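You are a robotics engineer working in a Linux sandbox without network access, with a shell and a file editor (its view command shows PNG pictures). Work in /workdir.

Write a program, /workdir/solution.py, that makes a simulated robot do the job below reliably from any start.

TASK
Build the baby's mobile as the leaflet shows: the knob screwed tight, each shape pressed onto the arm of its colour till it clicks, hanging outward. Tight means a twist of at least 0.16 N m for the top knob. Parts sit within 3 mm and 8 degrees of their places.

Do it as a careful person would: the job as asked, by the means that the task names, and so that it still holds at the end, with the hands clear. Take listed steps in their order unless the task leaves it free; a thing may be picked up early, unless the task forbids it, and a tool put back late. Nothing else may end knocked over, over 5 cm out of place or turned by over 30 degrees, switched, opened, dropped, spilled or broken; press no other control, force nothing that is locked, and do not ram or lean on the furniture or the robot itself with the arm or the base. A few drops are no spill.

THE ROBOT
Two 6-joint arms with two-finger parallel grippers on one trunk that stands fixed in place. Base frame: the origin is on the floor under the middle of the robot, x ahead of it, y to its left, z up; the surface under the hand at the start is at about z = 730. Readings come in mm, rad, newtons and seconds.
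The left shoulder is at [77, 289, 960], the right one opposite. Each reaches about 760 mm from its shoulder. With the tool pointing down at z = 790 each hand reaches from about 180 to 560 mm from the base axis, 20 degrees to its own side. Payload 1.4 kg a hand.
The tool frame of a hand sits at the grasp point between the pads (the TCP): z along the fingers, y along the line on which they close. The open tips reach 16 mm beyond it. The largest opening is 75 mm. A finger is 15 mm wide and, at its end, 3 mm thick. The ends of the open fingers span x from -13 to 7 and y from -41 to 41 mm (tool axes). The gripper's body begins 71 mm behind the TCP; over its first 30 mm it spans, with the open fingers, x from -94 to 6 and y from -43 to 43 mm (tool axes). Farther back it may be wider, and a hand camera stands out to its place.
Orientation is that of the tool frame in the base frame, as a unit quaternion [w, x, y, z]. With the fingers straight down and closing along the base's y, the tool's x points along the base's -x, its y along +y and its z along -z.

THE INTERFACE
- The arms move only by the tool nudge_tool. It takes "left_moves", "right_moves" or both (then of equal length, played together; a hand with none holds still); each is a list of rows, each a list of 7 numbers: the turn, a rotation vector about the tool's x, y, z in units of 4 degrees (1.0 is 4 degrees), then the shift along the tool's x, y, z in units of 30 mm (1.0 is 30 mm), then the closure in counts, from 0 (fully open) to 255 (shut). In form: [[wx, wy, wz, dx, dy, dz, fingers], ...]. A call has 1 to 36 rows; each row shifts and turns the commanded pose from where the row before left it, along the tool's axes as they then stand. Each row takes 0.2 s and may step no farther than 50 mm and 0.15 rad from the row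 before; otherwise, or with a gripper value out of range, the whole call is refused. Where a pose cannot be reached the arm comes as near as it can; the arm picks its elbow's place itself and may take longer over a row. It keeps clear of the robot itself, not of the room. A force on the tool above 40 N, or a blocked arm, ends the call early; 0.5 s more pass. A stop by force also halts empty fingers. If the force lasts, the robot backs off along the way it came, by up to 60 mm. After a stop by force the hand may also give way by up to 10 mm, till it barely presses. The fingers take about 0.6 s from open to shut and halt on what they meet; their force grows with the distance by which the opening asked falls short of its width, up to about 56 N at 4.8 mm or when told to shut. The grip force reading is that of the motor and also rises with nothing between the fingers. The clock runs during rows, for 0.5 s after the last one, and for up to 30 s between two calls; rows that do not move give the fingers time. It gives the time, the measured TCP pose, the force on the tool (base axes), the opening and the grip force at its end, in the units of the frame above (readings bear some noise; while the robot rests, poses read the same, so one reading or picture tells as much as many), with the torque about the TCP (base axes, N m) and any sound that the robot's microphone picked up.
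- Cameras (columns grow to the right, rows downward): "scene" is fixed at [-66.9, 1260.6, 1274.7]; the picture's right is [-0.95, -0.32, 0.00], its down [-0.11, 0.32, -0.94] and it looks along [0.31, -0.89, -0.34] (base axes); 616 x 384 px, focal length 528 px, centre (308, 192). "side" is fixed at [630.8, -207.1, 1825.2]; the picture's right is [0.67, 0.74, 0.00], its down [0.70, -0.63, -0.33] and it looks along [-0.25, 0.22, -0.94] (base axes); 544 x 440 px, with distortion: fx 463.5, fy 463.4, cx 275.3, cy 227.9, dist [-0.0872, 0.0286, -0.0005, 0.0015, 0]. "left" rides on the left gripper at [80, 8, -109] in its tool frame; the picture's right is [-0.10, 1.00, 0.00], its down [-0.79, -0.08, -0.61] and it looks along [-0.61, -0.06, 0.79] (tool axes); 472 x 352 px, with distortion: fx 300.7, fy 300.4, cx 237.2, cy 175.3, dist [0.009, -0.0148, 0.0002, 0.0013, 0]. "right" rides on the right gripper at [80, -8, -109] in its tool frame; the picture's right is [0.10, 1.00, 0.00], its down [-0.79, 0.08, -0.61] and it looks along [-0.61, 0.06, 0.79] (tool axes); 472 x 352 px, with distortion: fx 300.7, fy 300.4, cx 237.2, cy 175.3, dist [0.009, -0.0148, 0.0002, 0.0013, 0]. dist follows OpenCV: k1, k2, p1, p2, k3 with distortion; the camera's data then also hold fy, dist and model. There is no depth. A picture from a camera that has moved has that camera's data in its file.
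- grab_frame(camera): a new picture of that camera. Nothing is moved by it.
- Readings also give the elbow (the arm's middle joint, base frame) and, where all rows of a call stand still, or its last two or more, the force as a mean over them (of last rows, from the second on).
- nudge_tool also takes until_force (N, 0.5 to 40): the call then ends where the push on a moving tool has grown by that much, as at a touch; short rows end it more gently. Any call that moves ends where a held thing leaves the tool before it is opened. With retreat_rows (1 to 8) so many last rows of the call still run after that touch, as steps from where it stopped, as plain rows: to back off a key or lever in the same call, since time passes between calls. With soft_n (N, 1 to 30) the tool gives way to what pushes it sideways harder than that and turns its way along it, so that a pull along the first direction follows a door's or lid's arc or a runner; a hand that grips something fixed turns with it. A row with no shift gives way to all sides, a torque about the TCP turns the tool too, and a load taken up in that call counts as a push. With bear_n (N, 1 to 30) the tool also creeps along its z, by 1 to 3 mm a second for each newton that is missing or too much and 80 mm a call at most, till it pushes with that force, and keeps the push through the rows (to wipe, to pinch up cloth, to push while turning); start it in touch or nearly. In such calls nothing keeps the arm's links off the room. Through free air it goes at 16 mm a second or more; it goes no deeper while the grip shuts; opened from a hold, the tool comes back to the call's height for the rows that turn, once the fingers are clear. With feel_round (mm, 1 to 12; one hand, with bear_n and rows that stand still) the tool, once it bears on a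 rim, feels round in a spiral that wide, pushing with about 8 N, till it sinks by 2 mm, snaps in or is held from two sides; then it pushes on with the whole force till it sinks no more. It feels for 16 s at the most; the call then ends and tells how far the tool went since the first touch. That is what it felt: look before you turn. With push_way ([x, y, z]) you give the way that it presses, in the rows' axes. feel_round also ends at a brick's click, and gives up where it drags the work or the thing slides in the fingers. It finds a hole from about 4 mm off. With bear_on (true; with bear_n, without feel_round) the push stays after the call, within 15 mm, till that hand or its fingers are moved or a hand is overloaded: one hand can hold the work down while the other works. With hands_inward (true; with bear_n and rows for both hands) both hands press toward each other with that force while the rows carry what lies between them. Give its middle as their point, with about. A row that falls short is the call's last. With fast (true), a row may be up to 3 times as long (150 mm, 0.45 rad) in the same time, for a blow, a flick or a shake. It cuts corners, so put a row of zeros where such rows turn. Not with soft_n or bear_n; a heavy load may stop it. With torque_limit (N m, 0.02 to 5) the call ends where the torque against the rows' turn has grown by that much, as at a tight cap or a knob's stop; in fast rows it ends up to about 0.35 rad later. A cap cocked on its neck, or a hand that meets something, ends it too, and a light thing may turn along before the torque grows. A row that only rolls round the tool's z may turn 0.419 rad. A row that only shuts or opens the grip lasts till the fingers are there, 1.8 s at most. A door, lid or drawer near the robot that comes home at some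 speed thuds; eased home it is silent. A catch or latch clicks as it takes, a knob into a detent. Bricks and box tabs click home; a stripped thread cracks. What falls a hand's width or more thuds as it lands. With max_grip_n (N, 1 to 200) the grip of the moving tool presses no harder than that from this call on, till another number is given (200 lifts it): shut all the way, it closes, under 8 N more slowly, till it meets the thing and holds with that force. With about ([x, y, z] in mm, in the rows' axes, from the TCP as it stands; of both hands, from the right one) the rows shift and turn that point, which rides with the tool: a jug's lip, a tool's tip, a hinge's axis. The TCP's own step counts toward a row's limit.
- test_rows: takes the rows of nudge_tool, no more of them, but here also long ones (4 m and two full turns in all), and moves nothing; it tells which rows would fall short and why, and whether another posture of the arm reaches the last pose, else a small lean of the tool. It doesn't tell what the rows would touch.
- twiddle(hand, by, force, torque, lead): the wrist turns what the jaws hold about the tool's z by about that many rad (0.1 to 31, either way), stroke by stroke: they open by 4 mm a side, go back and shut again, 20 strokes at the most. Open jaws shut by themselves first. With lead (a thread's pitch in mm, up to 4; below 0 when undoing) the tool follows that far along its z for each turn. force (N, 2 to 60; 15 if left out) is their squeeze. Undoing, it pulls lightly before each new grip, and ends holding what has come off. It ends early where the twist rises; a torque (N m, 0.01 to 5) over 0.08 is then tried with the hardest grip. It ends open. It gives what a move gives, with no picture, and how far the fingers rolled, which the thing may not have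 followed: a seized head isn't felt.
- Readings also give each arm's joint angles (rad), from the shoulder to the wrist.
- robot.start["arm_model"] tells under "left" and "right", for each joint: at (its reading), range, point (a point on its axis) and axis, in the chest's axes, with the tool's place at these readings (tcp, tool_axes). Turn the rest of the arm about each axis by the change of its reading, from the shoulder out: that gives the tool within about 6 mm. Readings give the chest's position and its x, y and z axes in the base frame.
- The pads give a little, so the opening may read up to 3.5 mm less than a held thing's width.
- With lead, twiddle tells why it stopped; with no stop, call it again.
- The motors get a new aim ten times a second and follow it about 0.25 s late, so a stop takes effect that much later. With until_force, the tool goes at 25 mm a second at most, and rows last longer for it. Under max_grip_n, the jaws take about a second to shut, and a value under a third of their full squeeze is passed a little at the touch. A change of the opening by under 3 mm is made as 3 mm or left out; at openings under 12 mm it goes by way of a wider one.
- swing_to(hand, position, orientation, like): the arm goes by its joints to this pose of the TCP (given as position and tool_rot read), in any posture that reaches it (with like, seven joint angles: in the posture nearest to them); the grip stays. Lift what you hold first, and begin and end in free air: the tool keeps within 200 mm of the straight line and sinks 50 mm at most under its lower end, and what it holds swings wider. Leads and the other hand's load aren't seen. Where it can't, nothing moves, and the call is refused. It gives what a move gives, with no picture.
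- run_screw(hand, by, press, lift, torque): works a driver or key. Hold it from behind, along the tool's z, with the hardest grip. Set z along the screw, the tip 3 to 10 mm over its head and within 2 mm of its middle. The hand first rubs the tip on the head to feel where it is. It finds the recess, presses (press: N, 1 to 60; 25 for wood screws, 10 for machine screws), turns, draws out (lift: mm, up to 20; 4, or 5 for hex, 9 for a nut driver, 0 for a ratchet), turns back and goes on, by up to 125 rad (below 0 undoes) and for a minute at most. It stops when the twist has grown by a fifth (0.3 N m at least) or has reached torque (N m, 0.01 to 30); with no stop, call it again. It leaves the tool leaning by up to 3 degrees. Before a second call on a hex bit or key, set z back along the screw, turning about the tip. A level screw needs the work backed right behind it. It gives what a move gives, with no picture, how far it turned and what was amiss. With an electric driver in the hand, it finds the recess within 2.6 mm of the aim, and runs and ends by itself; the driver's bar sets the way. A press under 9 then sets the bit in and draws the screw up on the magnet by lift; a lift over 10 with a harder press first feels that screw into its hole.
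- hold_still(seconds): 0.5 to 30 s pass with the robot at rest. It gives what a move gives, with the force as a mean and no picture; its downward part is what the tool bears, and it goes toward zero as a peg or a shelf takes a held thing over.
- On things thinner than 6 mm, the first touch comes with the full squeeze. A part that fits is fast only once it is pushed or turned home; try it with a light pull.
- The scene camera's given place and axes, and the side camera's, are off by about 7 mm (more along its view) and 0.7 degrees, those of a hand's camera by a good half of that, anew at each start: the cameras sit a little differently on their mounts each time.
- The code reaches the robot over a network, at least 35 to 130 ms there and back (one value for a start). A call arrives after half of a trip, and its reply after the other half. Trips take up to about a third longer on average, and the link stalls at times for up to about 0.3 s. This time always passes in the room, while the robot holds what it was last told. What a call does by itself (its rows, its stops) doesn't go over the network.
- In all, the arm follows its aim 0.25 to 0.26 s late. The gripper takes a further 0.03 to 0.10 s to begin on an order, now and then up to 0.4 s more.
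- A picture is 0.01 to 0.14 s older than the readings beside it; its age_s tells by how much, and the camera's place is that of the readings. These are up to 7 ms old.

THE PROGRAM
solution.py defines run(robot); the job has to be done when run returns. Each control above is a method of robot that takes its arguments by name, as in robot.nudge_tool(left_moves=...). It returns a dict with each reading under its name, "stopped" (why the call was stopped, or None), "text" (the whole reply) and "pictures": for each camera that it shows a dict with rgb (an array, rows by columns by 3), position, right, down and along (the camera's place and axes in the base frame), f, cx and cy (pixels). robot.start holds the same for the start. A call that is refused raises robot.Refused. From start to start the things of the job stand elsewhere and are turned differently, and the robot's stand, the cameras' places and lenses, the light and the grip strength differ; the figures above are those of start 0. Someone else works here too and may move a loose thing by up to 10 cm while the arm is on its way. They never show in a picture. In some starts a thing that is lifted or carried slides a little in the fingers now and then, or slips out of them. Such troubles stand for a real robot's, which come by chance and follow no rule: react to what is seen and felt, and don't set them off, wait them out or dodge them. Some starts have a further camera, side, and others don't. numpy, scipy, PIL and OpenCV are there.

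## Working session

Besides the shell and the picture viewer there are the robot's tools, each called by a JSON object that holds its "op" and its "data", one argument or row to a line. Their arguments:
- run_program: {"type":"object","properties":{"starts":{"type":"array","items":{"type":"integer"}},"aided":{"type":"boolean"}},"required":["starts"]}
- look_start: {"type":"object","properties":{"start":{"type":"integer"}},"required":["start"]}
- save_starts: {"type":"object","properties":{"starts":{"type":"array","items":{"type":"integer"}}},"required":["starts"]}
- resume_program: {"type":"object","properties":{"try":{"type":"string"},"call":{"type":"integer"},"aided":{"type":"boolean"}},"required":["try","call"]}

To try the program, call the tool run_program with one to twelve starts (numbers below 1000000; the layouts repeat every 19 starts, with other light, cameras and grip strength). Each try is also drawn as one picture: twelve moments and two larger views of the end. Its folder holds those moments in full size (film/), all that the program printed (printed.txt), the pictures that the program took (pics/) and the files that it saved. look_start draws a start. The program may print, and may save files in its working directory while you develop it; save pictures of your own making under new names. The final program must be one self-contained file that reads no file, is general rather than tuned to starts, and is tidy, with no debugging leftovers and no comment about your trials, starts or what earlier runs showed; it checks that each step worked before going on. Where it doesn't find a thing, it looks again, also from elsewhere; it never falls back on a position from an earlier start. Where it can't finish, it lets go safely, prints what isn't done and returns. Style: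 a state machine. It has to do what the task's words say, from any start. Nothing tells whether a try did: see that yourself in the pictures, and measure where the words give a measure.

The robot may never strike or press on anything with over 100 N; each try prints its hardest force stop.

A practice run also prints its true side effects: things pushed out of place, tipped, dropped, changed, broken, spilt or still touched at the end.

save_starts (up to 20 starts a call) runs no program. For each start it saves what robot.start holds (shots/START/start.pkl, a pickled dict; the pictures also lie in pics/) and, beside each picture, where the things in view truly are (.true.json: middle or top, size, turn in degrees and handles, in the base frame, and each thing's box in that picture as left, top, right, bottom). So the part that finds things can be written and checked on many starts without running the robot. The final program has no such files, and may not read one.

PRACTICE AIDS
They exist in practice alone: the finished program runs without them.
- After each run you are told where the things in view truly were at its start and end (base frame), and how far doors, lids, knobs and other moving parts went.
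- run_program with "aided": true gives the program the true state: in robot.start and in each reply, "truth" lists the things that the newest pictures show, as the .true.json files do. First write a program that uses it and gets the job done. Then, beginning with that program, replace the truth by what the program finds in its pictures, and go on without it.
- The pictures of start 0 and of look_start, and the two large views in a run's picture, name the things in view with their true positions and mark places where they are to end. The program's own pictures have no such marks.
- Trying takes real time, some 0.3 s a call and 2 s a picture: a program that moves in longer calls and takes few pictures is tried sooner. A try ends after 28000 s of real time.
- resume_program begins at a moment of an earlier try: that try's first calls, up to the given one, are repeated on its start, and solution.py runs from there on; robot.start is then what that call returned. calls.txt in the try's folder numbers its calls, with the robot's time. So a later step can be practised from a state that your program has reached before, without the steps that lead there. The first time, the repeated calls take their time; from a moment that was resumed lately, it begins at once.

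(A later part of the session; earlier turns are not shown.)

```bash
cd /workdir && cut -c1-200 runs/013*/log.txt
```

```text
[103 0s] == choose mast real 0
[103 0s] == prepare disc real 0
[103 0s] Traceback (most recent call last):
  File "solution.py", line 1828, in run
    job.step();cks[DEV.n]=dumps(job)
    ~~~~~~~~^^
  File "solution.py", line 1549, in step
    self.state = getattr(self, self.state)()
                 ~~~~~~~~~~~~~~~~~~~~~~~~~^^
  File "solution.py", line 1627, in prepare
    log('plan', self.plan.side, self.plan.cost, self.plan.width, self.plan.pinch, 'z at pick', (start @ self.plan.grasp)[:3, 2], 'at goal', (self.plan.goal @ self.plan.grasp)[:3, 2], self.plan.goal[:3
                ^^^^^^^^^^^^^^
AttributeError: 'NoneType' object has no attribute 'side'
```

```bash
cd /workdir && cat > /tmp/x.py <<'E'
j=job_of('011_start0',70);h=j.hands['right'];t=time.time()
p=j.world.pose('mast')[:3,3];print(p,j.world.clutter)
j=job_of('012_start0',103);w=j.world
pl=Planner(w,'disc');start=w.pose('disc');print(start)
parent,seats,rise=j.seats('disc');goal=w.pose(parent)@seats[0];print(goal)
for side in SIDES:
    a=pl.costs(side,start,LIFT);b=pl.costs(side,goal,rise);print(side,np.isfinite(a).sum(),np.isfinite(b).sum(),np.isfinite(a+b).sum())
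    for k in np.argsort(a+b)[:4]:
        if np.isfinite((a+b)[k]): print(k,(start@pl.grasps.tools[k])[:3,2],[pl.obstacles[side].gaps(w.joints_for(side,P@pl.grasps.tools[k]),62) for P in (start,goal)])
E
dev/r.sh /tmp/x.py
```

```text
[325.5  181.41 782.12] [(array([534.75, 654.14, 730.  ]), 115.0), (array([558.52, 695.67, 730.  ]), 115.0)]
[[  0.72  -0.69   0.   568.03]
 [  0.69   0.72   0.   294.95]
 [ -0.     0.     1.   739.  ]
 [  0.     0.     0.     1.  ]]
[[ -0.18   0.98  -0.   425.49]
 [ -0.98  -0.18  -0.    29.05]
 [ -0.     0.     1.   912.9 ]
 [  0.     0.     0.     1.  ]]
left 335 329 70
885 [ 0.37  0.6  -0.71] [array([-6.07, 10.26, 74.89, 60.  ]), array([167.83,  19.75,  92.62,  60.  ])]
888 [ 0.37  0.6  -0.71] [array([-3.25, 11.31, 75.11, 60.  ]), array([170.65,  19.75,  92.63,  60.  ])]
886 [ 0.37  0.6  -0.71] [array([-3.95, 11.31, 75.18, 60.  ]), array([169.95,  19.75,  92.72,  60.  ])]
887 [ 0.37  0.6  -0.71] [array([-1.12, 12.81, 75.5 , 60.  ]), array([172.78,  19.75,  92.82,  60.  ])]
right 0 272 0
```

```bash
cd /workdir && python3 - <<'E'
p='src/f_plan.py';s=open(p).read()
old=s[s.index("        for name in world.children(side):\n"):s.index("        if other_arm:\n")]
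s=s.replace(old,'''        held = [carried(world.relative(side, name), MODELS[name].shell[::len(MODELS[name].shell) // 250 + 1])
                for name in world.things() if world.parent[world.root(name)] == side]
        self.load = np.concatenate(held) if held else None
''').replace("self.world, self.side, self.load = world, side, None","self.world, self.side = world, side")
old=s[s.index("    def hold(self"):s.index("    def off_ground")]
s=s.replace(old,'')
s=s.replace('"disc": [((0, 0, 4.5), 52','"disc": [((0, 0, 5.5), 52').replace('[((0, 0, 5), 32.4, (60, 120, 240, 300), 0)] + [((x, 0, 5),','[((0, 0, 6), 32.4, (60, 120, 240, 300), 0)] + [((x, 0, 6),')
s=s.replace("PAD_POINTS = [(0, 7, 0), (0, 10, 0.1), (1, 13, 0.3), (3, 8, 0.3), (4, 12, 0.5)]","PAD_POINTS = [(0, 7, 0), (0, 10, 0.1), (0.5, 12.5, 0.2), (3, 9, 0.3), (3, 12.5, 0.4), (-2.5, 12.5, 0.4)]")
s=s.replace("for pitch in EVERY_15:","for pitch in range(0, 360, 10):")
s=s.replace('''    shell, found = MODELS[name].shell[::2], []
''','''    shell, found = MODELS[name].shell[::2], []
    if name == "foot":
        shell = np.concatenate([shell, MODELS["mast"].shell[::2] + (BOSS_TOP - SOCKET_DEPTH) * UP])
''')
s=s.replace("Obstacles(world, side, {name: None}, other_arm=False) for side in SIDES}","Obstacles(world, side, dict.fromkeys([name] + world.children(name)), other_arm=False)\n                          for side in SIDES}")
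s=s.replace("np.clip(ground + 2.5 - lowest, 0, 1.5) / 3, np.inf)","0.2 * (lowest < ground + 1.5) + 2 * (lowest < ground + 0.8), np.inf)")
open(p,'w').write(s)
p='src/i_job.py';s=open(p).read()
s=s.replace("next((name for name in PARTS if","next((name for name in ORDER if")
s=s.replace("SIXTHS = [",'ORDER = ["mast", "foot", *PARTS[2:]]\nSIXTHS = [')
s=s.replace('''{"foot": None}, other_arm=False)''','''{"foot": None, "mast": None}, other_arm=False)''')
old=s[s.index("        reach = np.max("):s.index("        cost[(room")]
s=s.replace(old,'''        left, right = (norm((spots - shoulder)[:, :2], axis=1) for shoulder in SHOULDERS.values())
        cost = (3 * np.maximum(0, np.minimum(left, right) - 400) + np.abs(left - 395) + np.abs(right - 430)
                + 0.5 * np.maximum(0, 150 - tall))
''')
s=s.replace("FOOT_RADIUS + 30","FOOT_RADIUS + 22")
s=s.replace('''        if name == "mast":
            return 0.5''','''        if name in ("mast", "foot"):
            return 0.5''')
open(p,'w').write(s)
E
cat > /tmp/x.py <<'E'
j=job_of('012_start0',103);j.done=['mast'];j.part='foot';t=time.time();j.prepare();print(time.time()-t)
j.world.value['foot']=j.plan.goal
for n in ['disc',*list(ARMS)[:1],'knob']: j.part=n;t=time.time();j.prepare();print(time.time()-t)
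for z in (955,965,975,985,995):
    print(z,[max([r for r in range(250,560,2) if leeway(arm_joints('left',frame((60+r,300,z))@spin(UP,y)@spin(LEFT,180)))>0.05],default=0) for y in (0,30,60,90,110)])
E
dev/r.sh /tmp/x.py
```

```text
plan right 0.5878728869886203 44.4 [ 0.  0. 36.] z at pick [-0.21  0.61 -0.77] at goal [-0.4   0.5  -0.77] [340.  20. 739.]
1.9515788555145264
plan left 1.0048924093632827 52.0 [0.  0.  5.5] z at pick [ 0.17  0.04 -0.99] at goal [ 0.11 -0.13 -0.98] [339.03  20.41 912.7 ]
0.8595256805419922
plan left 0.698476632043737 32.4 [0. 0. 6.] z at pick [ 0.08  0.15 -0.99] at goal [ 0.11 -0.13 -0.98] [339.   20.4 920.7]
0.34893083572387695
plan left 0.48324087501302787 29.2 [ 0.  0. 12.] z at pick [ 0.34 -0.12 -0.93] at goal [ 0.22 -0.26 -0.94] [338.88  20.35 958.7 ]
0.7420389652252197
955 [400, 406, 422, 442, 458]
965 [388, 394, 410, 430, 446]
975 [376, 380, 396, 418, 432]
985 [360, 366, 380, 402, 418]
995 [342, 348, 362, 384, 398]
```

```bash
cd /workdir && python3 - <<'E'
p='src/i_job.py';s=open(p).read()
s=s.replace("np.minimum(left, right) - 400) + np.abs(left - 395) + np.abs(right - 430)","np.minimum(left, right) - 370) + np.abs(left - 365) + np.abs(right - 450)").replace("(edge < FOOT_RADIUS + 8)","(edge < FOOT_RADIUS - 15)")
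open(p,'w').write(s)
E
cat > dev/x1.py <<'E'
EXP_AT=lambda j:j.part=='pink/teal arm'
E
./mk.py -r 012 103 dev/x1.py
```

```text
resume runs/012_start0 103
```

{"op": "resume_program", "data": {
  "try": "runs/012_start0",
  "call": 103,
  "aided": true
}}

```text
start 0: the program ran to its end; ended at 264 s after 96 calls; force stops 0; side effects: none; picture: runs/014_start0/film.png
truly, at the start (base frame, mm): weighted foot middle [526.0, -32.0, 760.0], turned 119.0 degrees; mobile mast middle [321.0, 73.0, 749.0], turned 115.0 degrees; hub disc middle [568.0, 287.0, 743.0], turned 164.0 degrees; yellow and blue arm middle [479.0, 359.0, 748.0], turned -92.0 degrees; pink and teal arm middle [354.0, 442.0, 748.0], turned 92.0 degrees; orange and purple arm middle [414.0, 360.0, 748.0], turned 88.0 degrees; top knob middle [543.0, 172.0, 751.0], turned -19.0 degrees; yellow hanging star middle [555.0, -188.0, 745.0], turned -141.0 degrees; blue hanging cloud middle [370.0, -313.0, 799.0], turned -2.0 degrees; pink hanging heart middle [280.0, -216.0, 744.0], turned 178.0 degrees; teal hanging fish middle [500.0, -318.0, 800.0], turned -2.0 degrees; orange hanging sun middle [285.0, -321.0, 745.0], turned -6.0 degrees; purple hanging moon middle [419.0, -409.0, 752.0], turned -92.0 degrees; green project board middle [421.0, 70.0, 782.0], turned -92.0 degrees
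truly, at the end (base frame, mm): weighted foot middle [421.0, 23.0, 760.0], turned 138.0 degrees; mobile mast middle [420.0, 24.0, 856.0], turned 18.0 degrees; hub disc middle [420.0, 23.0, 915.0], turned 138.0 degrees; yellow and blue arm middle [420.0, 24.0, 928.0], turned 138.0 degrees; pink and teal arm middle [354.0, 442.0, 748.0], turned 92.0 degrees; orange and purple arm middle [414.0, 360.0, 748.0], turned 88.0 degrees; top knob middle [543.0, 172.0, 751.0], turned -19.0 degrees; yellow hanging star middle [555.0, -188.0, 745.0], turned -141.0 degrees; blue hanging cloud middle [370.0, -313.0, 799.0], turned -2.0 degrees; pink hanging heart middle [280.0, -216.0, 744.0], turned 178.0 degrees; teal hanging fish middle [500.0, -318.0, 800.0], turned -2.0 degrees; orange hanging sun middle [285.0, -321.0, 745.0], turned -6.0 degrees; purple hanging moon middle [419.0, -409.0, 752.0], turned -92.0 degrees; green project board middle [421.0, 70.0, 782.0], turned -92.0 degrees; baby mobile leaflet middle [761.0, -35.0, 863.0], turned -92.0 degrees
calls 199 clock 264 real 165 cpu 12
```

```bash
cd /workdir && cut -c1-200 runs/014*/log.txt | sed 's/np.float64//; s/array//'
```

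```text
[103 0s] == choose mast real 0
[103 0s] == prepare disc real 0
[103 0s] plan left 1.0998150215555222 52.0 [0.  0.  5.5] z at pick [ 0.32 -0.1  -0.94] at goal [ 0.26 -0.22 -0.94] [425.49  29.05 912.9 ]
[103 0s] == pick disc real 1
[106 150s] look#106 left 0.2s board:1.00/0 disc:1.00/1 knob:0.81/1
[108 152s] look#108 left 0.1s board:0.97/0 disc:0.86/19 knob:0.88/1
[110 154s] err [-0.09  0.04 -0.38]
[112 156s] err [-0.32 -0.67 -0.72] [-6.7  0.5  1.8]
[113 156s] look#113 left 0.0s disc:0.96/2 knob:0.95/0
[113 156s] before grip [-0.08 -0.21 -1.   -0.   -0.   -0.01]
[114 158s] gripped 51.1 52.0 [-3.85  0.12  2.21]
[116 160s] look#116 left 0.1s knob:0.94/11 disc:0.95/1
[116 160s] lifted 51.1 [ 0.7 -0.1 -2.9] pinch [ 3.57  0.02 12.9 ] [-0.22  0.42 -0.57  0.01  0.01  0.  ] [ 0.19 -9.53  9.52 -5.49 -4.05 -1.43]
[116 160s] == seat disc real 20
[119 170s] look#119 left 0.3s board:0.97/2 disc:0.94/1 heart:0.95/1 star:1.00/2 cloud:0.99/0 fish:0.98/0 sun:0.97/0 moon:0.94/1 mast:0.90/1
[119 170s] rel [-1.67 -0.46 70.   -0.11 -0.32 -0.15] (([-0.7 ,  0.72,  0.  ]), (0.6017515519063278))
[119 170s] vantage [ 0.48 -0.12  2.09  0.11  1.02 -0.19]
[121 175s] look#121 right 0.1s disc:0.99/14 mast:0.84/1
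[121 175s] rel [-1.35 -0.5  69.67 -0.3  -0.7  -0.15] (([-0.31,  0.95,  0.  ]), (0.20253720309196144))
[121 175s] == insert disc real 41
[124 178s] look#124 left 0.3s board:0.95/7 disc:0.88/0 foot:0.90/0 mast:0.97/6 heart:0.97/0 star:0.93/1 cloud:0.94/1 fish:0.98/0 sun:0.91/0 moon:0.93/0
[125 178s] look#125 right 0.1s disc:0.81/2 mast:1.00/1
[125 178s] align [-0.39  0.12 -0.15] [-0.89 -0.79 39.13 -0.12 -0.04 -0.03] (([-0.62,  0.79,  0.  ]), (0.13994009291543727))
[128 181s] look#128 left 0.3s board:0.95/11 disc:0.88/0 foot:1.00/0 heart:1.00/1 cloud:0.96/2 mast:0.92/2 fish:0.98/0 star:0.98/0 moon:0.93/0 sun:0.87/0
[129 181s] look#129 right 0.1s disc:0.87/5 mast:1.00/0
[129 181s] align [ 0.14 -0.07  0.25] [ 0.15  0.09 38.85 -0.14  0.04  0.23] (([-0.63,  0.78,  0.  ]), (0.12413917633362054))
[130 182s] push [-1.92  1.82 34.53  0.41  0.33  0.16] [-2.8  3.  -0.2]
[131 184s] push [-3.24  3.99 30.81  0.86  0.71  0.18] [0.1 0.2 1.4]
[132 185s] push [-2.54  4.13 19.48  1.02  0.74  0.19] [ 2.1 -1.2  1.3]
[133 187s] push [-2.33  3.86  9.33  0.95  0.66  0.2 ] [ 1.4 -1.1  2.4]
[134 188s] push [-0.74  0.86 -0.61  0.26  0.17  0.14] [ 4.3 -3.7  5.3]
[138 192s] look#138 left 0.3s board:0.97/2 mast:0.95/2 foot:1.00/0 heart:0.96/0 star:0.91/0 cloud:0.93/0 fish:0.96/0 sun:0.98/0 moon:0.93/0 disc:1.00/2
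[139 192s] look#139 right 0.0s mast:0.87/1
[139 192s] seated [-0.01 -0.01  0.17  0.86  0.33  0.14]
[139 192s] == choose disc real 67
[139 192s] == prepare yellow/blue arm real 67
[139 192s] plan left 1.2851297082537543 17.8 [34.  0.  6.] z at pick [-0.    0.17 -0.98] at goal [ 0.13 -0.11 -0.98] [425.65  28.74 918.9 ]
[139 192s] == pick yellow/blue arm real 67
[142 200s] look#142 left 0.1s board:1.00/5 yellow:0.97/1 orange:0.99/1 pink:0.91/1
[144 202s] look#144 left 0.1s board:1.00/2 orange:0.87/1 yellow:0.98/1 pink:0.96/2
[145 203s] err [-0.8   0.35 -0.39]
[147 205s] err [-0.72  0.43 -0.78] [-0.6  0.1  3. ]
[148 205s] look#148 left 0.1s board:1.00/1 yellow:0.99/3 orange:0.80/1 pink:0.82/4
[148 205s] before grip [ 0.14 -0.77 -0.82  0.    0.   -0.  ]
[149 207s] gripped 16.6 17.8 [ 0.58 -0.5   3.79]
[151 209s] look#151 left 0.1s board:1.00/7 orange:0.95/7 pink:0.91/0 yellow:0.97/0
[151 209s] lifted 16.6 [-0.6  1.  -2.3] pinch [ 1.12  0.09 12.56] [ 0.61 -0.19 -0.23  0.01 -0.    0.  ] [-2.05 -3.97  3.11 -2.68 -1.09  3.26]
[151 209s] == seat yellow/blue arm real 83
[154 220s] look#154 left 0.3s board:0.97/2 yellow:0.95/1 disc:1.00/0 foot:0.93/1 knob:1.00/0 heart:0.97/0 star:0.98/0 cloud:0.95/0 fish:0.94/0 sun:0.97/0 moon:0.95/0
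[154 220s] rel [ 0.31  0.62 58.4   0.19 -0.22  0.06] (([-0.75,  0.66,  0.  ]), (0.34628830072815037))
[154 220s] vantage [ 0.31  0.15  2.18 -0.17  0.76  1.6 ]
[156 226s] look#156 right 0.2s board:0.96/9 yellow:0.88/3 disc:0.99/5 mast:0.95/2 foot:0.95/12
[156 226s] rel [ 0.    0.71 58.78  0.76 -0.23 -0.03] (([-0.71, -0.7 ,  0.  ]), (0.17572523782761365))
[156 226s] == insert yellow/blue arm real 103
[159 229s] look#159 left 0.3s board:0.97/2 yellow:0.97/1 disc:0.90/1 foot:0.96/1 knob:1.00/1 heart:0.98/1 star:1.00/0 cloud:0.92/0 fish:0.95/0 sun:0.97/0 moon:0.93/1
[160 229s] look#160 right 0.2s board:0.98/0 disc:0.99/4 foot:0.93/5 mast:0.98/0 yellow:0.91/1
[160 229s] align [-0.31  0.   -0.08] [-1.98  1.74 35.85  1.98 -0.34  1.08] (([0.67, 0.75, 0.  ]), (1.066147375474459))
[164 232s] look#164 left 0.4s board:0.97/7 disc:0.95/26 foot:0.68/7 knob:0.92/3 heart:1.00/1 star:1.00/0 cloud:0.95/1 fish:0.94/0 sun:0.97/1 yellow:0.87/1 moon:0.88/1
[165 232s] look#165 right 0.3s board:1.00/0 disc:0.97/3 foot:0.91/2 mast:0.87/5 yellow:0.92/0
[165 232s] align [ 0.08 -0.09  0.22] [ 0.34  1.28 28.18 -0.38 -1.07  0.62] (([0.66, 0.75, 0.  ]), (1.1087913632085635))
[168 235s] look#168 left 0.3s board:0.97/7 disc:0.96/4 knob:1.00/0 foot:0.80/3 heart:0.97/1 cloud:0.93/1 star:0.98/0 fish:0.98/0 sun:0.98/0 moon:0.91/0 yellow:0.94/18
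[169 235s] look#169 right 0.2s board:1.00/0 disc:0.91/2 foot:0.92/0 mast:0.91/1 yellow:0.87/7
[169 235s] align [ 0.29 -0.04  0.41] [ 0.36 -0.85 29.51 -0.41  0.77 -1.4 ] (([-0.76, -0.65,  0.  ]), (0.13093356416317137))
[174 239s] look#174 left 0.3s board:0.96/3 yellow:0.95/1 disc:0.96/2 foot:1.00/1 knob:1.00/1 heart:0.99/0 star:1.00/0 cloud:0.92/0 fish:0.94/0 sun:0.97/0 moon:0.94/0
[175 239s] look#175 right 0.2s board:1.00/0 yellow:0.89/1 foot:0.97/2 mast:0.94/1 disc:0.97/2
[175 239s] align [-0.8  -0.12  0.67] [ 0.64 -2.96 31.51  0.64  0.5  -0.28] (([-1.,  0.,  0.]), (0.1275894277563308))
[176 242s] push [-0.91  0.16 29.08  0.25  0.48 -0.36] [ 2.3 -0.9  8.3]
[177 242s] push [-0.98  0.23 28.88  0.25  0.48 -0.36] [0.2 0.6 8. ]
[182 246s] look#182 left 0.4s board:0.95/8 yellow:0.92/1 disc:1.00/10 foot:1.00/1 knob:0.95/0 heart:0.99/0 star:0.97/0 cloud:0.94/0 fish:0.95/0 sun:0.97/0 moon:0.91/0
[183 246s] look#183 right 0.2s board:1.00/0 disc:0.97/1 foot:0.95/0 yellow:0.90/2 mast:0.95/0
[183 246s] align [ 0.17  0.07 -0.11] [ 0.1  -1.5  31.76  0.14  0.02  0.41] (([-0.81, -0.58,  0.  ]), (0.11511975721535024))
[186 249s] look#186 left 0.3s board:0.98/4 yellow:0.98/1 disc:1.00/2 foot:1.00/0 heart:1.00/0 cloud:0.98/1 fish:0.97/0 knob:0.97/0 star:0.95/0 moon:0.90/0 sun:0.97/0
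[187 249s] look#187 right 0.2s board:1.00/0 disc:0.97/0 foot:0.96/0 yellow:0.92/0 mast:0.92/0
[187 249s] align [ 0.1   0.46 -0.25] [-0.05  0.13 31.61  0.04  0.06  0.32] (([0.67, 0.74, 0.  ]), (0.10633278252768))
[188 251s] push [ 0.03  0.23 26.29  0.11 -0.16  0.2 ] [3.1 0.  2.1]
[189 252s] push [-0.44  0.61 22.13  0.06 -0.06  0.19] [ 3.1 -2.6  3.4]
[190 254s] push [-0.94  0.91 13.24  0.08  0.19  0.17] [ 3.2 -2.   7.2]
[191 255s] push [-1.62  0.71  5.71  0.07  0.54  0.26] [ 2.3 -1.8  7.8]
[192 256s] push [-2.43  1.19  1.74  0.19  0.84  0.2 ] [ 1.2 -0.7  5.3]
[193 257s] push [-2.51  1.13  1.64  0.19  0.84  0.2 ] [-0.1  0.9  5.1]
[194 258s] push [-2.43  1.19  1.64  0.19  0.84  0.2 ] [-0.78  0.77  5.12]
[198 264s] look#198 left 0.4s board:0.98/1 disc:1.00/2 mast:0.77/5 foot:0.93/0 knob:1.00/0 heart:0.98/1 star:0.87/0 cloud:0.96/0 fish:0.93/0 sun:0.99/0 yellow:0.98/1 moon:0.92/1
[199 264s] look#199 right 0.2s board:1.00/0 disc:1.00/4 yellow:0.92/2 mast:0.95/1 foot:0.94/6
[199 264s] seated [-0.04 -0.14  0.36  0.59 -0.14  0.37]
[199 264s] == choose yellow/blue arm real 165
[199 264s] foot [0 0 1]; mast [ 0 -1  0]; disc [0 0 0]; knob [ 1 -1  1]; yellow/blue arm [ 0 -1  1]; pink/teal arm [2 1 1]; orange/purple arm [2 1 1]; cloud [-2 -1  0]; fish [-2  0  0]; moon [-3  0  0
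```

```bash
cd /workdir && ls && wc -l src/* dev/* mk.py && cat mk.py
```

```text
crops.py
dev
kin.py
mk.py
mont.py
pics
plot.py
runs
shots
solution.py
src
start0
tr.py
v
    96 src/a_head.py
    77 src/b_kin.py
   232 src/c_mesh.py
   162 src/d_est.py
   443 src/e_vis.py
   259 src/f_plan.py
   213 src/g_move.py
    37 src/h_look.py
   229 src/i_job.py
    35 dev/004_start13.cam
    41 dev/004_start18.cam
    43 dev/004_start3.cam
  1091 dev/b1.pkl
    20 dev/b1.py
    43 dev/base0.py
    88 dev/base1.py
    77 dev/cal0.py
    99 dev/cal1.py
    58 dev/cal2.py
    34 dev/dbg.py
    33 dev/e2.py
    25 dev/e3.py
    25 dev/e4.py
    31 dev/e5.py
    20 dev/g1.py
    10 dev/g2.py
    42 dev/g3.pkl
    44 dev/g3.py
    98 dev/geo.py
    20 dev/k5.py
   344 dev/km.pkl
    12 dev/km.py
    36 dev/km2.py
    32 dev/km3.py
     3 dev/r.sh
    23 dev/replay.py
    38 dev/sh.py
    11 dev/sh1.pkl
    26 dev/sh1.py
   146 dev/sh2.pkl
    50 dev/sh2.py
    14 dev/show.py
    13 dev/st.py
     5 dev/st2.py
    28 dev/t1.py
     8 dev/trace.py
    86 dev/wrap.py
     1 dev/x1.py
     9 mk.py
  4610 total
#!/usr/bin/env python3
"""mk.py [-r RUN CALL] [exp.py] : builds a development solution.py"""
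import sys,glob,pickle,base64
a=sys.argv[1:];s=''.join(open(f).read().rstrip('\n')+'\n\n\n' for f in sorted(glob.glob('src/[a-z]_*.py')))+open('dev/wrap.py').read()
if a and a[0]=='-r':
    run=glob.glob(f'runs/{a[1]}*')[0];c=pickle.load(open(run+'/cks.pkl','rb'));n=int(a[2]);n=max(k for k in c if k<=n);a=a[3:]
    s+=f'RESUME=({n},{base64.b64encode(c[n])!r})\n';print('resume',run,n)
for f in a: s+=open(f).read()
open('solution.py','w').write(s);compile(s,'solution.py','exec')
```

```bash
cd /workdir && cat src/a_head.py src/b_kin.py src/c_mesh.py
```

```text
"""Builds the table mobile: foot, mast, hub disc, three arms, top knob, six shapes.

The hands' cameras match mesh models of the parts to their pictures. One Kalman filter keeps the parts' poses together
with the errors of both arms, so that every picture also calibrates the arm that took it. A planner chooses grasps and
paths that are free of collisions, and a state machine takes each part from where it lies to its seat and checks it.
Lengths are in mm and angles in rad, unless a name says degrees. A pose is a 4 x 4 matrix.
"""
import copy
from collections import namedtuple
from functools import lru_cache

import cv2
import numpy as np
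from scipy.spatial import ConvexHull, cKDTree
from scipy.spatial.transform import Rotation

# ---------------------------------------------------------------------------------------------------------------------
# Poses

AHEAD, LEFT, UP = np.eye(3)
DEGREE = np.pi / 180
norm = np.linalg.norm


def unit(vector):
    return np.asarray(vector, float) / norm(vector)


def frame(position=(0, 0, 0), turn=(0, 0, 0)):
    """The pose with this position and this turn, given as a rotation vector or as a matrix."""
    pose, turn = np.eye(4), np.array(turn, float)
    pose[:3, :3] = turn if turn.ndim == 2 else cv2.Rodrigues(turn)[0]
    pose[:3, 3] = position
    return pose


def shift(x=0.0, y=0.0, z=0.0):
    return frame((x, y, z))


def spin(axis, degrees):
    return frame(turn=axis * degrees * DEGREE)


def inverse(pose):
    return frame(-pose[:3, 3] @ pose[:3, :3], pose[:3, :3].T)


def carried(pose, points):
    return points @ pose[:3, :3].T + pose[:3, 3]


def twist(pose):
    """Position and rotation vector of a pose, as six numbers."""
    return np.concatenate([pose[:3, 3], Rotation.from_matrix(pose[:3, :3]).as_rotvec()])


def untwist(six):
    return frame(six[:3], six[3:])


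def between(start, end):
    return twist(inverse(start) @ end)


def adjoint(pose):
    """Takes a small twist given in the pose's own frame to the frame in which the pose is given."""
    (x, y, z), turn, out = pose[:3, 3], pose[:3, :3], np.zeros((6, 6))
    out[:3, :3] = out[3:, 3:] = turn
    out[:3, 3:] = np.array([[0, -z, y], [z, 0, -x], [-y, x, 0]]) @ turn
    return out


def swing(start, end):
    """The smallest turn that takes one direction to another."""
    start, end = unit(start), unit(end)
    axis = np.cross(start, end)
    if norm(axis) < 1e-6:
        axis = np.cross(start, np.roll(start, 1) + (0.3, 0.5, 0.7))
    return frame(turn=unit(axis) * np.arccos(np.clip(start @ end, -1, 1)))


def turned(pose, turn, centre=None):
    """The pose after a turn given in the outer frame, about its own origin or about another centre."""
    centre = pose[:3, 3] if centre is None else np.asarray(centre, float)
    return frame(centre) @ turn @ frame(-centre) @ pose


def spread(across, along, tilt_degrees, yaw_degrees, axis=UP):
    """Covariance of a twist, from its deviations across and along an axis, and in tilt of it and yaw about it."""
    on, cov = np.outer(axis, axis), np.zeros((6, 6))
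    cov[:3, :3] = across ** 2 * (np.eye(3) - on) + along ** 2 * on
    cov[3:, 3:] = (tilt_degrees ** 2 * (np.eye(3) - on) + yaw_degrees ** 2 * on) * DEGREE ** 2
    return cov


# ---------------------------------------------------------------------------------------------------------------------
# The arms

SIDES = {"left": 1, "right": -1}
OTHER = {"left": "right", "right": "left"}
SHOULDERS = {side: np.array([60.0, 300.0 * sign, 960.0]) for side, sign in SIDES.items()}
SHOULDER_OFFSET, UPPER_ARM, FOREARM, ELBOW_KINK, WRIST_LINK = 20.0, 264.0, np.hypot(60, 245), np.arctan2(60, 245), 74.0
WRIST_TO_TCP = np.array([44.0, 0.0, 166.3])
LINK_MASSES = np.array([1.4, 1.0, 0.47, 0.4, 0.6])
# The elbow stops short of its full stretch, where the force reading is of no use.
LOWEST = np.array([-2.0, -1.3, 0.5, -1.536, 0.035, -2.059])
HIGHEST = np.array([2.0, 2.05, 2.95, 1.536, 3.107, 2.059])
FULL_OPENING = 75.0


def arm_chain(side, joints):
    """A point on each joint's axis, the axes, and the tool's pose."""
    sign = SIDES[side]
    out = np.array([np.cos(joints[0]), -sign * np.sin(joints[0]), 0])
    across = np.array([-out[1], out[0], 0])
    pitch = joints[1] + joints[2] + joints[3]
    angles = np.array([joints[1], joints[1] + joints[2] - ELBOW_KINK, pitch, pitch + np.pi / 2])
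    upper, fore, link, swivel = np.sin(angles)[:, None] * out + np.cos(angles)[:, None] * UP
    steps = [SHOULDERS[side], SHOULDER_OFFSET * out, UPPER_ARM * upper, FOREARM * fore, WRIST_LINK * link, 0 * UP]
    points = np.cumsum(steps, 0)
    z = link * np.sin(joints[4]) - sign * across * np.cos(joints[4])
    y = across * np.sin(joints[4]) + sign * link * np.cos(joints[4])
    cos, sin = np.cos(joints[5]), sign * np.sin(joints[5])
    turn = np.stack([swivel * cos - y * sin, y * cos + swivel * sin, z], 1)
    axes = np.array([-sign * UP, across, across, across, -sign * swivel, -sign * z])
    return points, axes, frame(points[5] + turn @ WRIST_TO_TCP, turn)


def tool_pose(side, joints):
    return arm_chain(side, joints)[2]


def arm_joints(side, poses):
    """The joint angles for one pose of the tool or for an array of them; NaN where it is out of reach."""
    sign = SIDES[side]
    x, z = poses[..., :3, 0], poses[..., :3, 2]
    wrist = poses[..., :3, 3] - poses[..., :3, :3] @ WRIST_TO_TCP - SHOULDERS[side]
    heading = np.arctan2(wrist[..., 1], wrist[..., 0])
    cos, sin = np.cos(heading), np.sin(heading)
    pitch = np.arctan2(z[..., 0] * cos + z[..., 1] * sin, z[..., 2]) % (2 * np.pi)
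    swivel = np.stack([np.cos(pitch) * cos, np.cos(pitch) * sin, -np.sin(pitch)], -1)
    sideways = np.arccos(np.clip(sign * (z[..., 0] * sin - z[..., 1] * cos), -1, 1))
    roll = np.arctan2(-sign * np.sum(np.cross(z, swivel) * x, -1), np.sum(swivel * x, -1))
    out = np.hypot(wrist[..., 0], wrist[..., 1]) - SHOULDER_OFFSET - WRIST_LINK * np.sin(pitch)
    up = wrist[..., 2] - WRIST_LINK * np.cos(pitch)
    bend = (out ** 2 + up ** 2 - UPPER_ARM ** 2 - FOREARM ** 2) / (2 * UPPER_ARM * FOREARM)
    bend = np.arccos(np.where(np.abs(bend) < 1, bend, np.nan))
    lean = np.arctan2(out, up) - np.arctan2(FOREARM * np.sin(bend), UPPER_ARM + FOREARM * np.cos(bend))
    return np.stack([-sign * heading, lean, bend + ELBOW_KINK, pitch - lean - bend - ELBOW_KINK, sideways, roll], -1)


def leeway(joints):
    """How far the joints are from their nearest limit; below zero if they are beyond it."""
    return np.nan_to_num(np.minimum(joints - LOWEST, HIGHEST - joints).min(-1), nan=-1.0)


def weight_torques(side, joints):
    """The torques (N m) of the arm's own weight about its joints."""
    points, axes, tool = arm_chain(side, joints)
    centres = np.vstack([(points[1:4] + points[2:5]) / 2, points[4], points[4] + 70 * tool[:3, 2]])
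    beyond = np.triu(np.ones((6, 5)), -1) * LINK_MASSES
    moment = beyond @ centres - beyond.sum(1)[:, None] * points
    return 9.81e-3 * (moment[:, 0] * axes[:, 1] - moment[:, 1] * axes[:, 0])


def camera_mount(side):
    """The pose of a hand's camera in the tool frame, as built."""
    sign = SIDES[side]
    axes = np.array([[-0.0975 * sign, 0.9952, 0], [-0.7873, -0.077 * sign, -0.6118], [-0.609, -0.0595 * sign, 0.791]])
    return frame((80, 7.65 * sign, -109), Rotation.from_matrix(axes.T).as_matrix())


# ---------------------------------------------------------------------------------------------------------------------
# Meshes: a solid is a pair (vertices, triangles)


def ring(count, z, radius=None, flats=None):
    """Points round the z axis: on a circle, or on a hexagon with a flat toward +x."""
    angle = np.arange(count) * 2 * np.pi / count + np.pi / 6
    if flats is None:
        radius = radius / np.sqrt(np.cos(np.pi / count))
    else:
        radius = flats / 2 / np.cos((angle + np.pi / 6) % (np.pi / 3) - np.pi / 6)
    return np.stack([radius * np.cos(angle), radius * np.sin(angle), np.full(count, float(z))], 1)


def triangulate(points):
    """Ear clipping of a counter-clockwise polygon."""
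    def area(a, b, c):
        return (b[0] - a[0]) * (c[1] - a[1]) - (b[1] - a[1]) * (c[0] - a[0])

    points, left, out = np.asarray(points).tolist(), list(range(len(points))), []
    while len(left) > 2:
        for k in range(len(left)):
            ear = left[k - 2], left[k - 1], left[k]
            a, b, c = (points[i] for i in ear)
            inside = (min(area(a, b, p), area(b, c, p), area(c, a, p)) > -1e-9
                      for p in (points[i] for i in left if i not in ear))
            if area(a, b, c) > 1e-9 and not any(inside):
                break
        out.append(ear)
        del left[k - 1]
    return out


def loft(*rings, hollow=False):
    """A solid through rings of equal length. A hollow one joins the last ring to the first; else both are capped."""
    n, m = len(rings[0]), len(rings)
    faces = []
    for k in range(m if hollow else m - 1):
        for i in range(n):
            a, b, c, d = k * n + i, k * n + (i + 1) % n, (k + 1) % m * n + (i + 1) % n, (k + 1) % m * n + i
            faces += [(a, b, c), (a, c, d)]
    if not hollow:
        faces += [(c, b, a) for a, b, c in triangulate(rings[0][:, :2])]
        faces += [tuple((m - 1) * n + i for i in ear) for ear in triangulate(rings[-1][:, :2])]
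    return np.concatenate(rings), np.array(faces)


def prism(outline, z0, z1):
    outline = np.array(outline, float)
    if cv2.contourArea(outline.astype(np.float32), True) < 0:
        outline = outline[::-1]
    return loft(*(np.column_stack([outline, np.full(len(outline), z)]) for z in (z0, z1)))


def box(x0, x1, y0, y1, z0, z1):
    return prism([(x0, y0), (x1, y0), (x1, y1), (x0, y1)], z0, z1)


def cylinder(radius, z0, z1, count=12):
    return loft(ring(count, z0, radius), ring(count, z1, radius))


def put(pose, solid):
    return carried(pose, solid[0]), solid[1]


class Model:
    """A mesh of (solid, colour) pieces, with samples along its edges and a cloud of points on its surface.

    Beyond round_from, the model's facets stand for a body of revolution, and so tell nothing of its yaw. The slide is
    the twist, and its range, under which most of the outline stays as it is.
    """

    def __init__(self, pieces, spacing=2.5, round_from=np.inf, yaw_period=360, slide=None):
        offsets = np.cumsum([0] + [len(solid[0]) for solid, _ in pieces])
        self.verts = np.concatenate([solid[0] for solid, _ in pieces])
        self.faces = np.concatenate([solid[1] + offset for (solid, _), offset in zip(pieces, offsets)])
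        self.colours = np.concatenate([[COLOURS.index(colour)] * len(solid[1]) for solid, colour in pieces])
        self.main_colour = COLOURS.index(pieces[0][1])
        self.yaw_period, self.slide = yaw_period, slide
        corners = self.verts[self.faces]
        normals = np.cross(corners[:, 1] - corners[:, 0], corners[:, 2] - corners[:, 0])
        areas = norm(normals, axis=1) / 2
        self.normals = normals / np.maximum(2 * areas[:, None], 1e-9)
        volumes = np.sum(normals * corners[:, 0], 1)
        self.mass_centre = volumes @ corners.sum(1) / (4 * volumes.sum())
        self.middle = (self.verts.min(0) + self.verts.max(0)) / 2
        self.radius = norm(self.verts - self.middle, axis=1).max()
        self.sample_edges(spacing)
        self.round = norm(self.points[:, :2], axis=1) >= round_from
        random = np.random.default_rng(0)
        count = int(min(areas.sum() / 12, 1200))
        self.cloud_faces = random.choice(len(areas), count, p=areas / areas.sum())
        self.cloud = np.einsum("nk,nki->ni", random.dirichlet(np.ones(3), count), corners[self.cloud_faces])
        self.shell = np.concatenate([self.cloud, self.points[self.sharp], self.verts])

    def sample_edges(self, spacing):
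        owner = {(face[i - 1], face[i]): k for k, face in enumerate(self.faces.tolist()) for i in range(3)}
        edges = np.array([(i, j, k, owner[j, i]) for (i, j), k in owner.items() if i < j])
        flatness = np.sum(self.normals[edges[:, 2]] * self.normals[edges[:, 3]], 1)
        edges, flatness = edges[flatness < 0.9999], flatness[flatness < 0.9999]
        along = self.verts[edges[:, 1]] - self.verts[edges[:, 0]]
        length = norm(along, axis=1)
        count = np.maximum(1, np.round(length / spacing)).astype(int)
        index = np.repeat(np.arange(len(edges)), count)
        part = np.concatenate([(np.arange(n) + 0.5) / n for n in count])
        self.points = self.verts[edges[index, 0]] + along[index] * part[:, None]
        self.steps = (along / count[:, None])[index]
        self.sides = edges[index, 2:]
        self.sharp = flatness[index] < 0.8

    @lru_cache(maxsize=None)
    def rests(self):
        """The poses in which the model lies steadily on the plane z = 0."""
        hull, found = ConvexHull(self.verts), []
        heights = -(hull.equations[:, :3] @ self.mass_centre + hull.equations[:, 3])
        for k in np.argsort(heights):
            down = hull.equations[k, :3]
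            pose = shift(z=-hull.equations[k, 3]) @ swing(down, -UP)
            points, centre = carried(pose, self.verts), carried(pose, self.mass_centre)
            footprint = cv2.convexHull(points[points[:, 2] < 0.3, :2].astype(np.float32))
            alike = (abs(down[2] + other[2, 2]) < 0.1 if self.yaw_period < 360 else down @ other[2, :3] < -0.98
                     for other in found)
            if cv2.pointPolygonTest(footprint, centre[:2].tolist(), True) > 0.05 * heights[k] and not any(alike):
                found.append(pose)
        return found


def first_hit(rays, verts, faces):
    """For rays (x / z, y / z) and a mesh in a camera's frame, the depth at which each ray meets it, or infinity."""
    a, b, c = verts[faces].transpose(1, 0, 2)
    sides = np.stack([np.cross(b, c), np.cross(c, a), np.cross(a, b)])
    volume = np.sum(a * sides[0], 1)
    front = (volume < -1e-9) & (np.maximum(np.maximum(a[:, 2], b[:, 2]), c[:, 2]) > 0)
    if not front.any():
        return np.full(len(rays), np.inf)
    weights = np.column_stack([rays, np.ones(len(rays))]) @ (sides[:, front] / volume[front, None]).transpose(0, 2, 1)
    return 1 / np.maximum(np.where(weights.min(0) >= 0, weights.sum(0), 0).max(1), 1e-12)


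# ---------------------------------------------------------------------------------------------------------------------
# The things

COLOURS = ["dark", "green", "wood", "white", "pink", "red", "orange", "yellow", "teal", "blue", "purple", "steel"]
TABLE_Z, BOARD_Z = 730.0, 739.0
BOARD_HALF = np.array([460.0, 170.0])
POSTS = [(x, y) for x in (215, 300, 385) for y in (-35, 95)]
POST_HEIGHT = 85.0
FOOT_RADIUS, BOSS_RADIUS, BOSS_TOP, SOCKET_DEPTH = 62.0, 22.2, 42.0, 30.0
MAST_SHOULDER, SPIGOT_TOP, STUD_TOP = 160.0, 196.0, 210.0
DISC_RADIUS, DISC_HEIGHT, ARM_HEIGHT, PIN_RADIUS, PIN_TOP = 26.0, 8.0, 9.0, 105.0, 19.0
KNOB_RADIUS, KNOB_HEIGHT, CAP_RADIUS, CAP_HEIGHT = 14.6, 25.0, 9.0, 12.5
# The arms from the lowest to the highest, each with its colours toward +x and -x, and its yaw in degrees.
ARMS = {"yellow/blue arm": ("yellow", "blue", 180), "pink/teal arm": ("pink", "teal", 240),
        "orange/purple arm": ("orange", "purple", 300)}
SHAPES = {"cloud": "blue", "fish": "teal", "moon": "purple", "star": "yellow", "heart": "pink", "sun": "orange"}
PARTS = ["foot", "mast", "disc", *ARMS, "knob", *SHAPES]


def arc(radius, start, end, count, centre=(0, -53.9)):
    angle = np.linspace(start, end, count) * DEGREE
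    return np.column_stack([radius * np.cos(angle), radius * np.sin(angle)]) + centre


def plate_outline(shape):
    """The outline of a shape's plate in y and z, with the origin in the mouth of its cap."""
    if shape in ("star", "sun"):
        points, outer, inner = (5, 27.6, 13.8) if shape == "star" else (10, 26.7, 20.0)
        return arc(np.tile([outer, inner], points), 90, 450 - 180 / points, 2 * points)
    if shape == "heart":
        t = np.arange(28) * 2 * np.pi / 28
        rise = 13 * np.cos(t) - 5 * np.cos(2 * t) - 2 * np.cos(3 * t) - np.cos(4 * t)
        return np.column_stack([26.2 * np.sin(t) ** 3, 1.61 * rise - 49.8])
    if shape == "moon":
        return np.concatenate([arc(25.8, 55.3, 304.7, 17, (-0.2, -53.9)), arc(21.2, 252, 108, 9, (14.4, -53.9))])
    if shape == "cloud":
        half = np.array([(3.5, -31.8), (7.5, -33.1), (12.8, -38.5), (17.6, -40.7), (22.4, -44.4), (27.1, -50.0),
                         (27.9, -57.0), (24.1, -62.8), (16.3, -64.6)])
        return np.concatenate([half, half[::-1] * (-1, 1)])
    return [(27.7, -49.2), (21.1, -39.9), (10.8, -34.9), (-3.0, -34.1), (-15.2, -46.0), (-27.7, -37.4), (-27.7, -60.1),
            (-15.1, -52.1), (-2.6, -62.5), (10.9, -63.1), (21.3, -57.5)]


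def build_models():
    foot = [ring(48, z, radius) for z, radius in ((0, 62), (23, 62), (25.6, 59.5), (25.8, 22), (41, 22), (42, 21))]
    socket = [ring(48, z, flats=flats) for z, flats in ((42, 23.5), (39.6, 20.7), (0, 20.7))]
    mast = [ring(6, z, flats=flats) for z, flats in ((0, 20.1), (160, 20.1), (160, 14.1), (196, 14.1))]
    disc = [ring(36, 0, 26), ring(36, 8, 26), ring(36, 8, flats=14.4), ring(36, 0, flats=14.4)]
    hub = [ring(6, z, flats=flats) for z, flats in ((0, 32.4), (9.1, 32.4), (9.1, 14.4), (0, 14.4))]
    knob = [ring(24, z, radius) for z, radius in ((0, 11.1), (4.8, 14.5), (19, 14.5), (25, 10.1))]
    posts = [(put(shift(x, y), solid), "wood") for x, y in POSTS
             for solid in (cylinder(9, 0, POST_HEIGHT), cylinder(2.4, POST_HEIGHT, 96, 6))]
    models = {
        "board": Model([(box(-456, 456, -166, 166, -0.1, 0), "green")] + posts, 8),
        "leaflet": Model([(put(spin(LEFT, 27), box(0, 2, -210, 210, 0, 297)), "white")], 10),
        "foot": Model([(loft(*foot, *socket, hollow=True), "white")], 6, 15, 60, (0, 0, 0, 0, 0, 0.52)),
        "mast": Model([(loft(*mast), "wood"), (cylinder(2.5, 196, STUD_TOP), "steel")], 3, np.inf, 60, (0, 0, 30, 0, 0, 0)),
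        "disc": Model([(loft(*disc, hollow=True), "white")], 3.5, 15, 60, (0, 0, 0, 0, 0, 0.52)),
        "knob": Model([(loft(*knob), "red")], 3, 0, 15)}
    for name, (ahead, behind, _) in ARMS.items():
        bars = [(box(16.2, 115, -8.9, 8.9, 0, 9.1), ahead), (box(-115, -16.2, -8.9, 8.9, 0, 9.1), behind)]
        pins = [(put(shift(x), cylinder(2.7, 9.1, PIN_TOP)), "wood") for x in (PIN_RADIUS, -PIN_RADIUS)]
        models[name] = Model(bars + [(loft(*hub, hollow=True), "wood")] + pins, 3, slide=(20, 0, 0, 0, 0, 0))
    upright = frame(turn=[[0, 0, 1], [1, 0, 0], [0, 1, 0]])
    for name, colour in SHAPES.items():
        solids = [cylinder(CAP_RADIUS, 0, CAP_HEIGHT, 18), box(7, 22.7, -3.9, 3.9, 5.6, 11.9),
                  box(15.8, 22.2, -2.8, 2.8, -45.6, 6), put(upright, prism(plate_outline(name), 15.3, 22.8))]
        models[name] = Model([(solid, colour) for solid in solids], 2)
    return models


MODELS = build_models()
# Sections through a finger from its root to its tip: z, the x of its back and front, the y of its inside and outside.
FINGER = [(-57.8, -95.8, 7.8, 2.0, 23.5), (-50, -66.8, 6.3, 2.4, 22.7), (-19.6, -36.6, 6.5, 1.1, 10.2),
          (-12.7, -29.2, 6.2, 0.7, 7.5), (2.2, -16.4, 6.2, 0.0, 4.6), (14.2, -5.0, 5.8, 0.0, 2.8)]
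FINGER_REACH = 16.0


def finger_sections(opening, sign):
    sections = [np.array([(back, inner, z), (front, inner, z), (front, outer, z), (back, outer, z)])
                for z, back, front, inner, outer in FINGER]
    return [((section + (0, opening / 2, 0)) * (1, sign, 1))[::sign] for section in sections]


@lru_cache(maxsize=None)
def gripper_model(opening):
    """What a camera sees of a gripper whose fingers are this far apart."""
    fingers = [loft(*finger_sections(opening, sign)) for sign in (1, -1)]
    body = [box(-95, 10, -50, 50, -90, -64), put(shift(-44), cylinder(30, -200, -90, 8))]
    return Model([(solid, "dark") for solid in fingers + body], 3)
```

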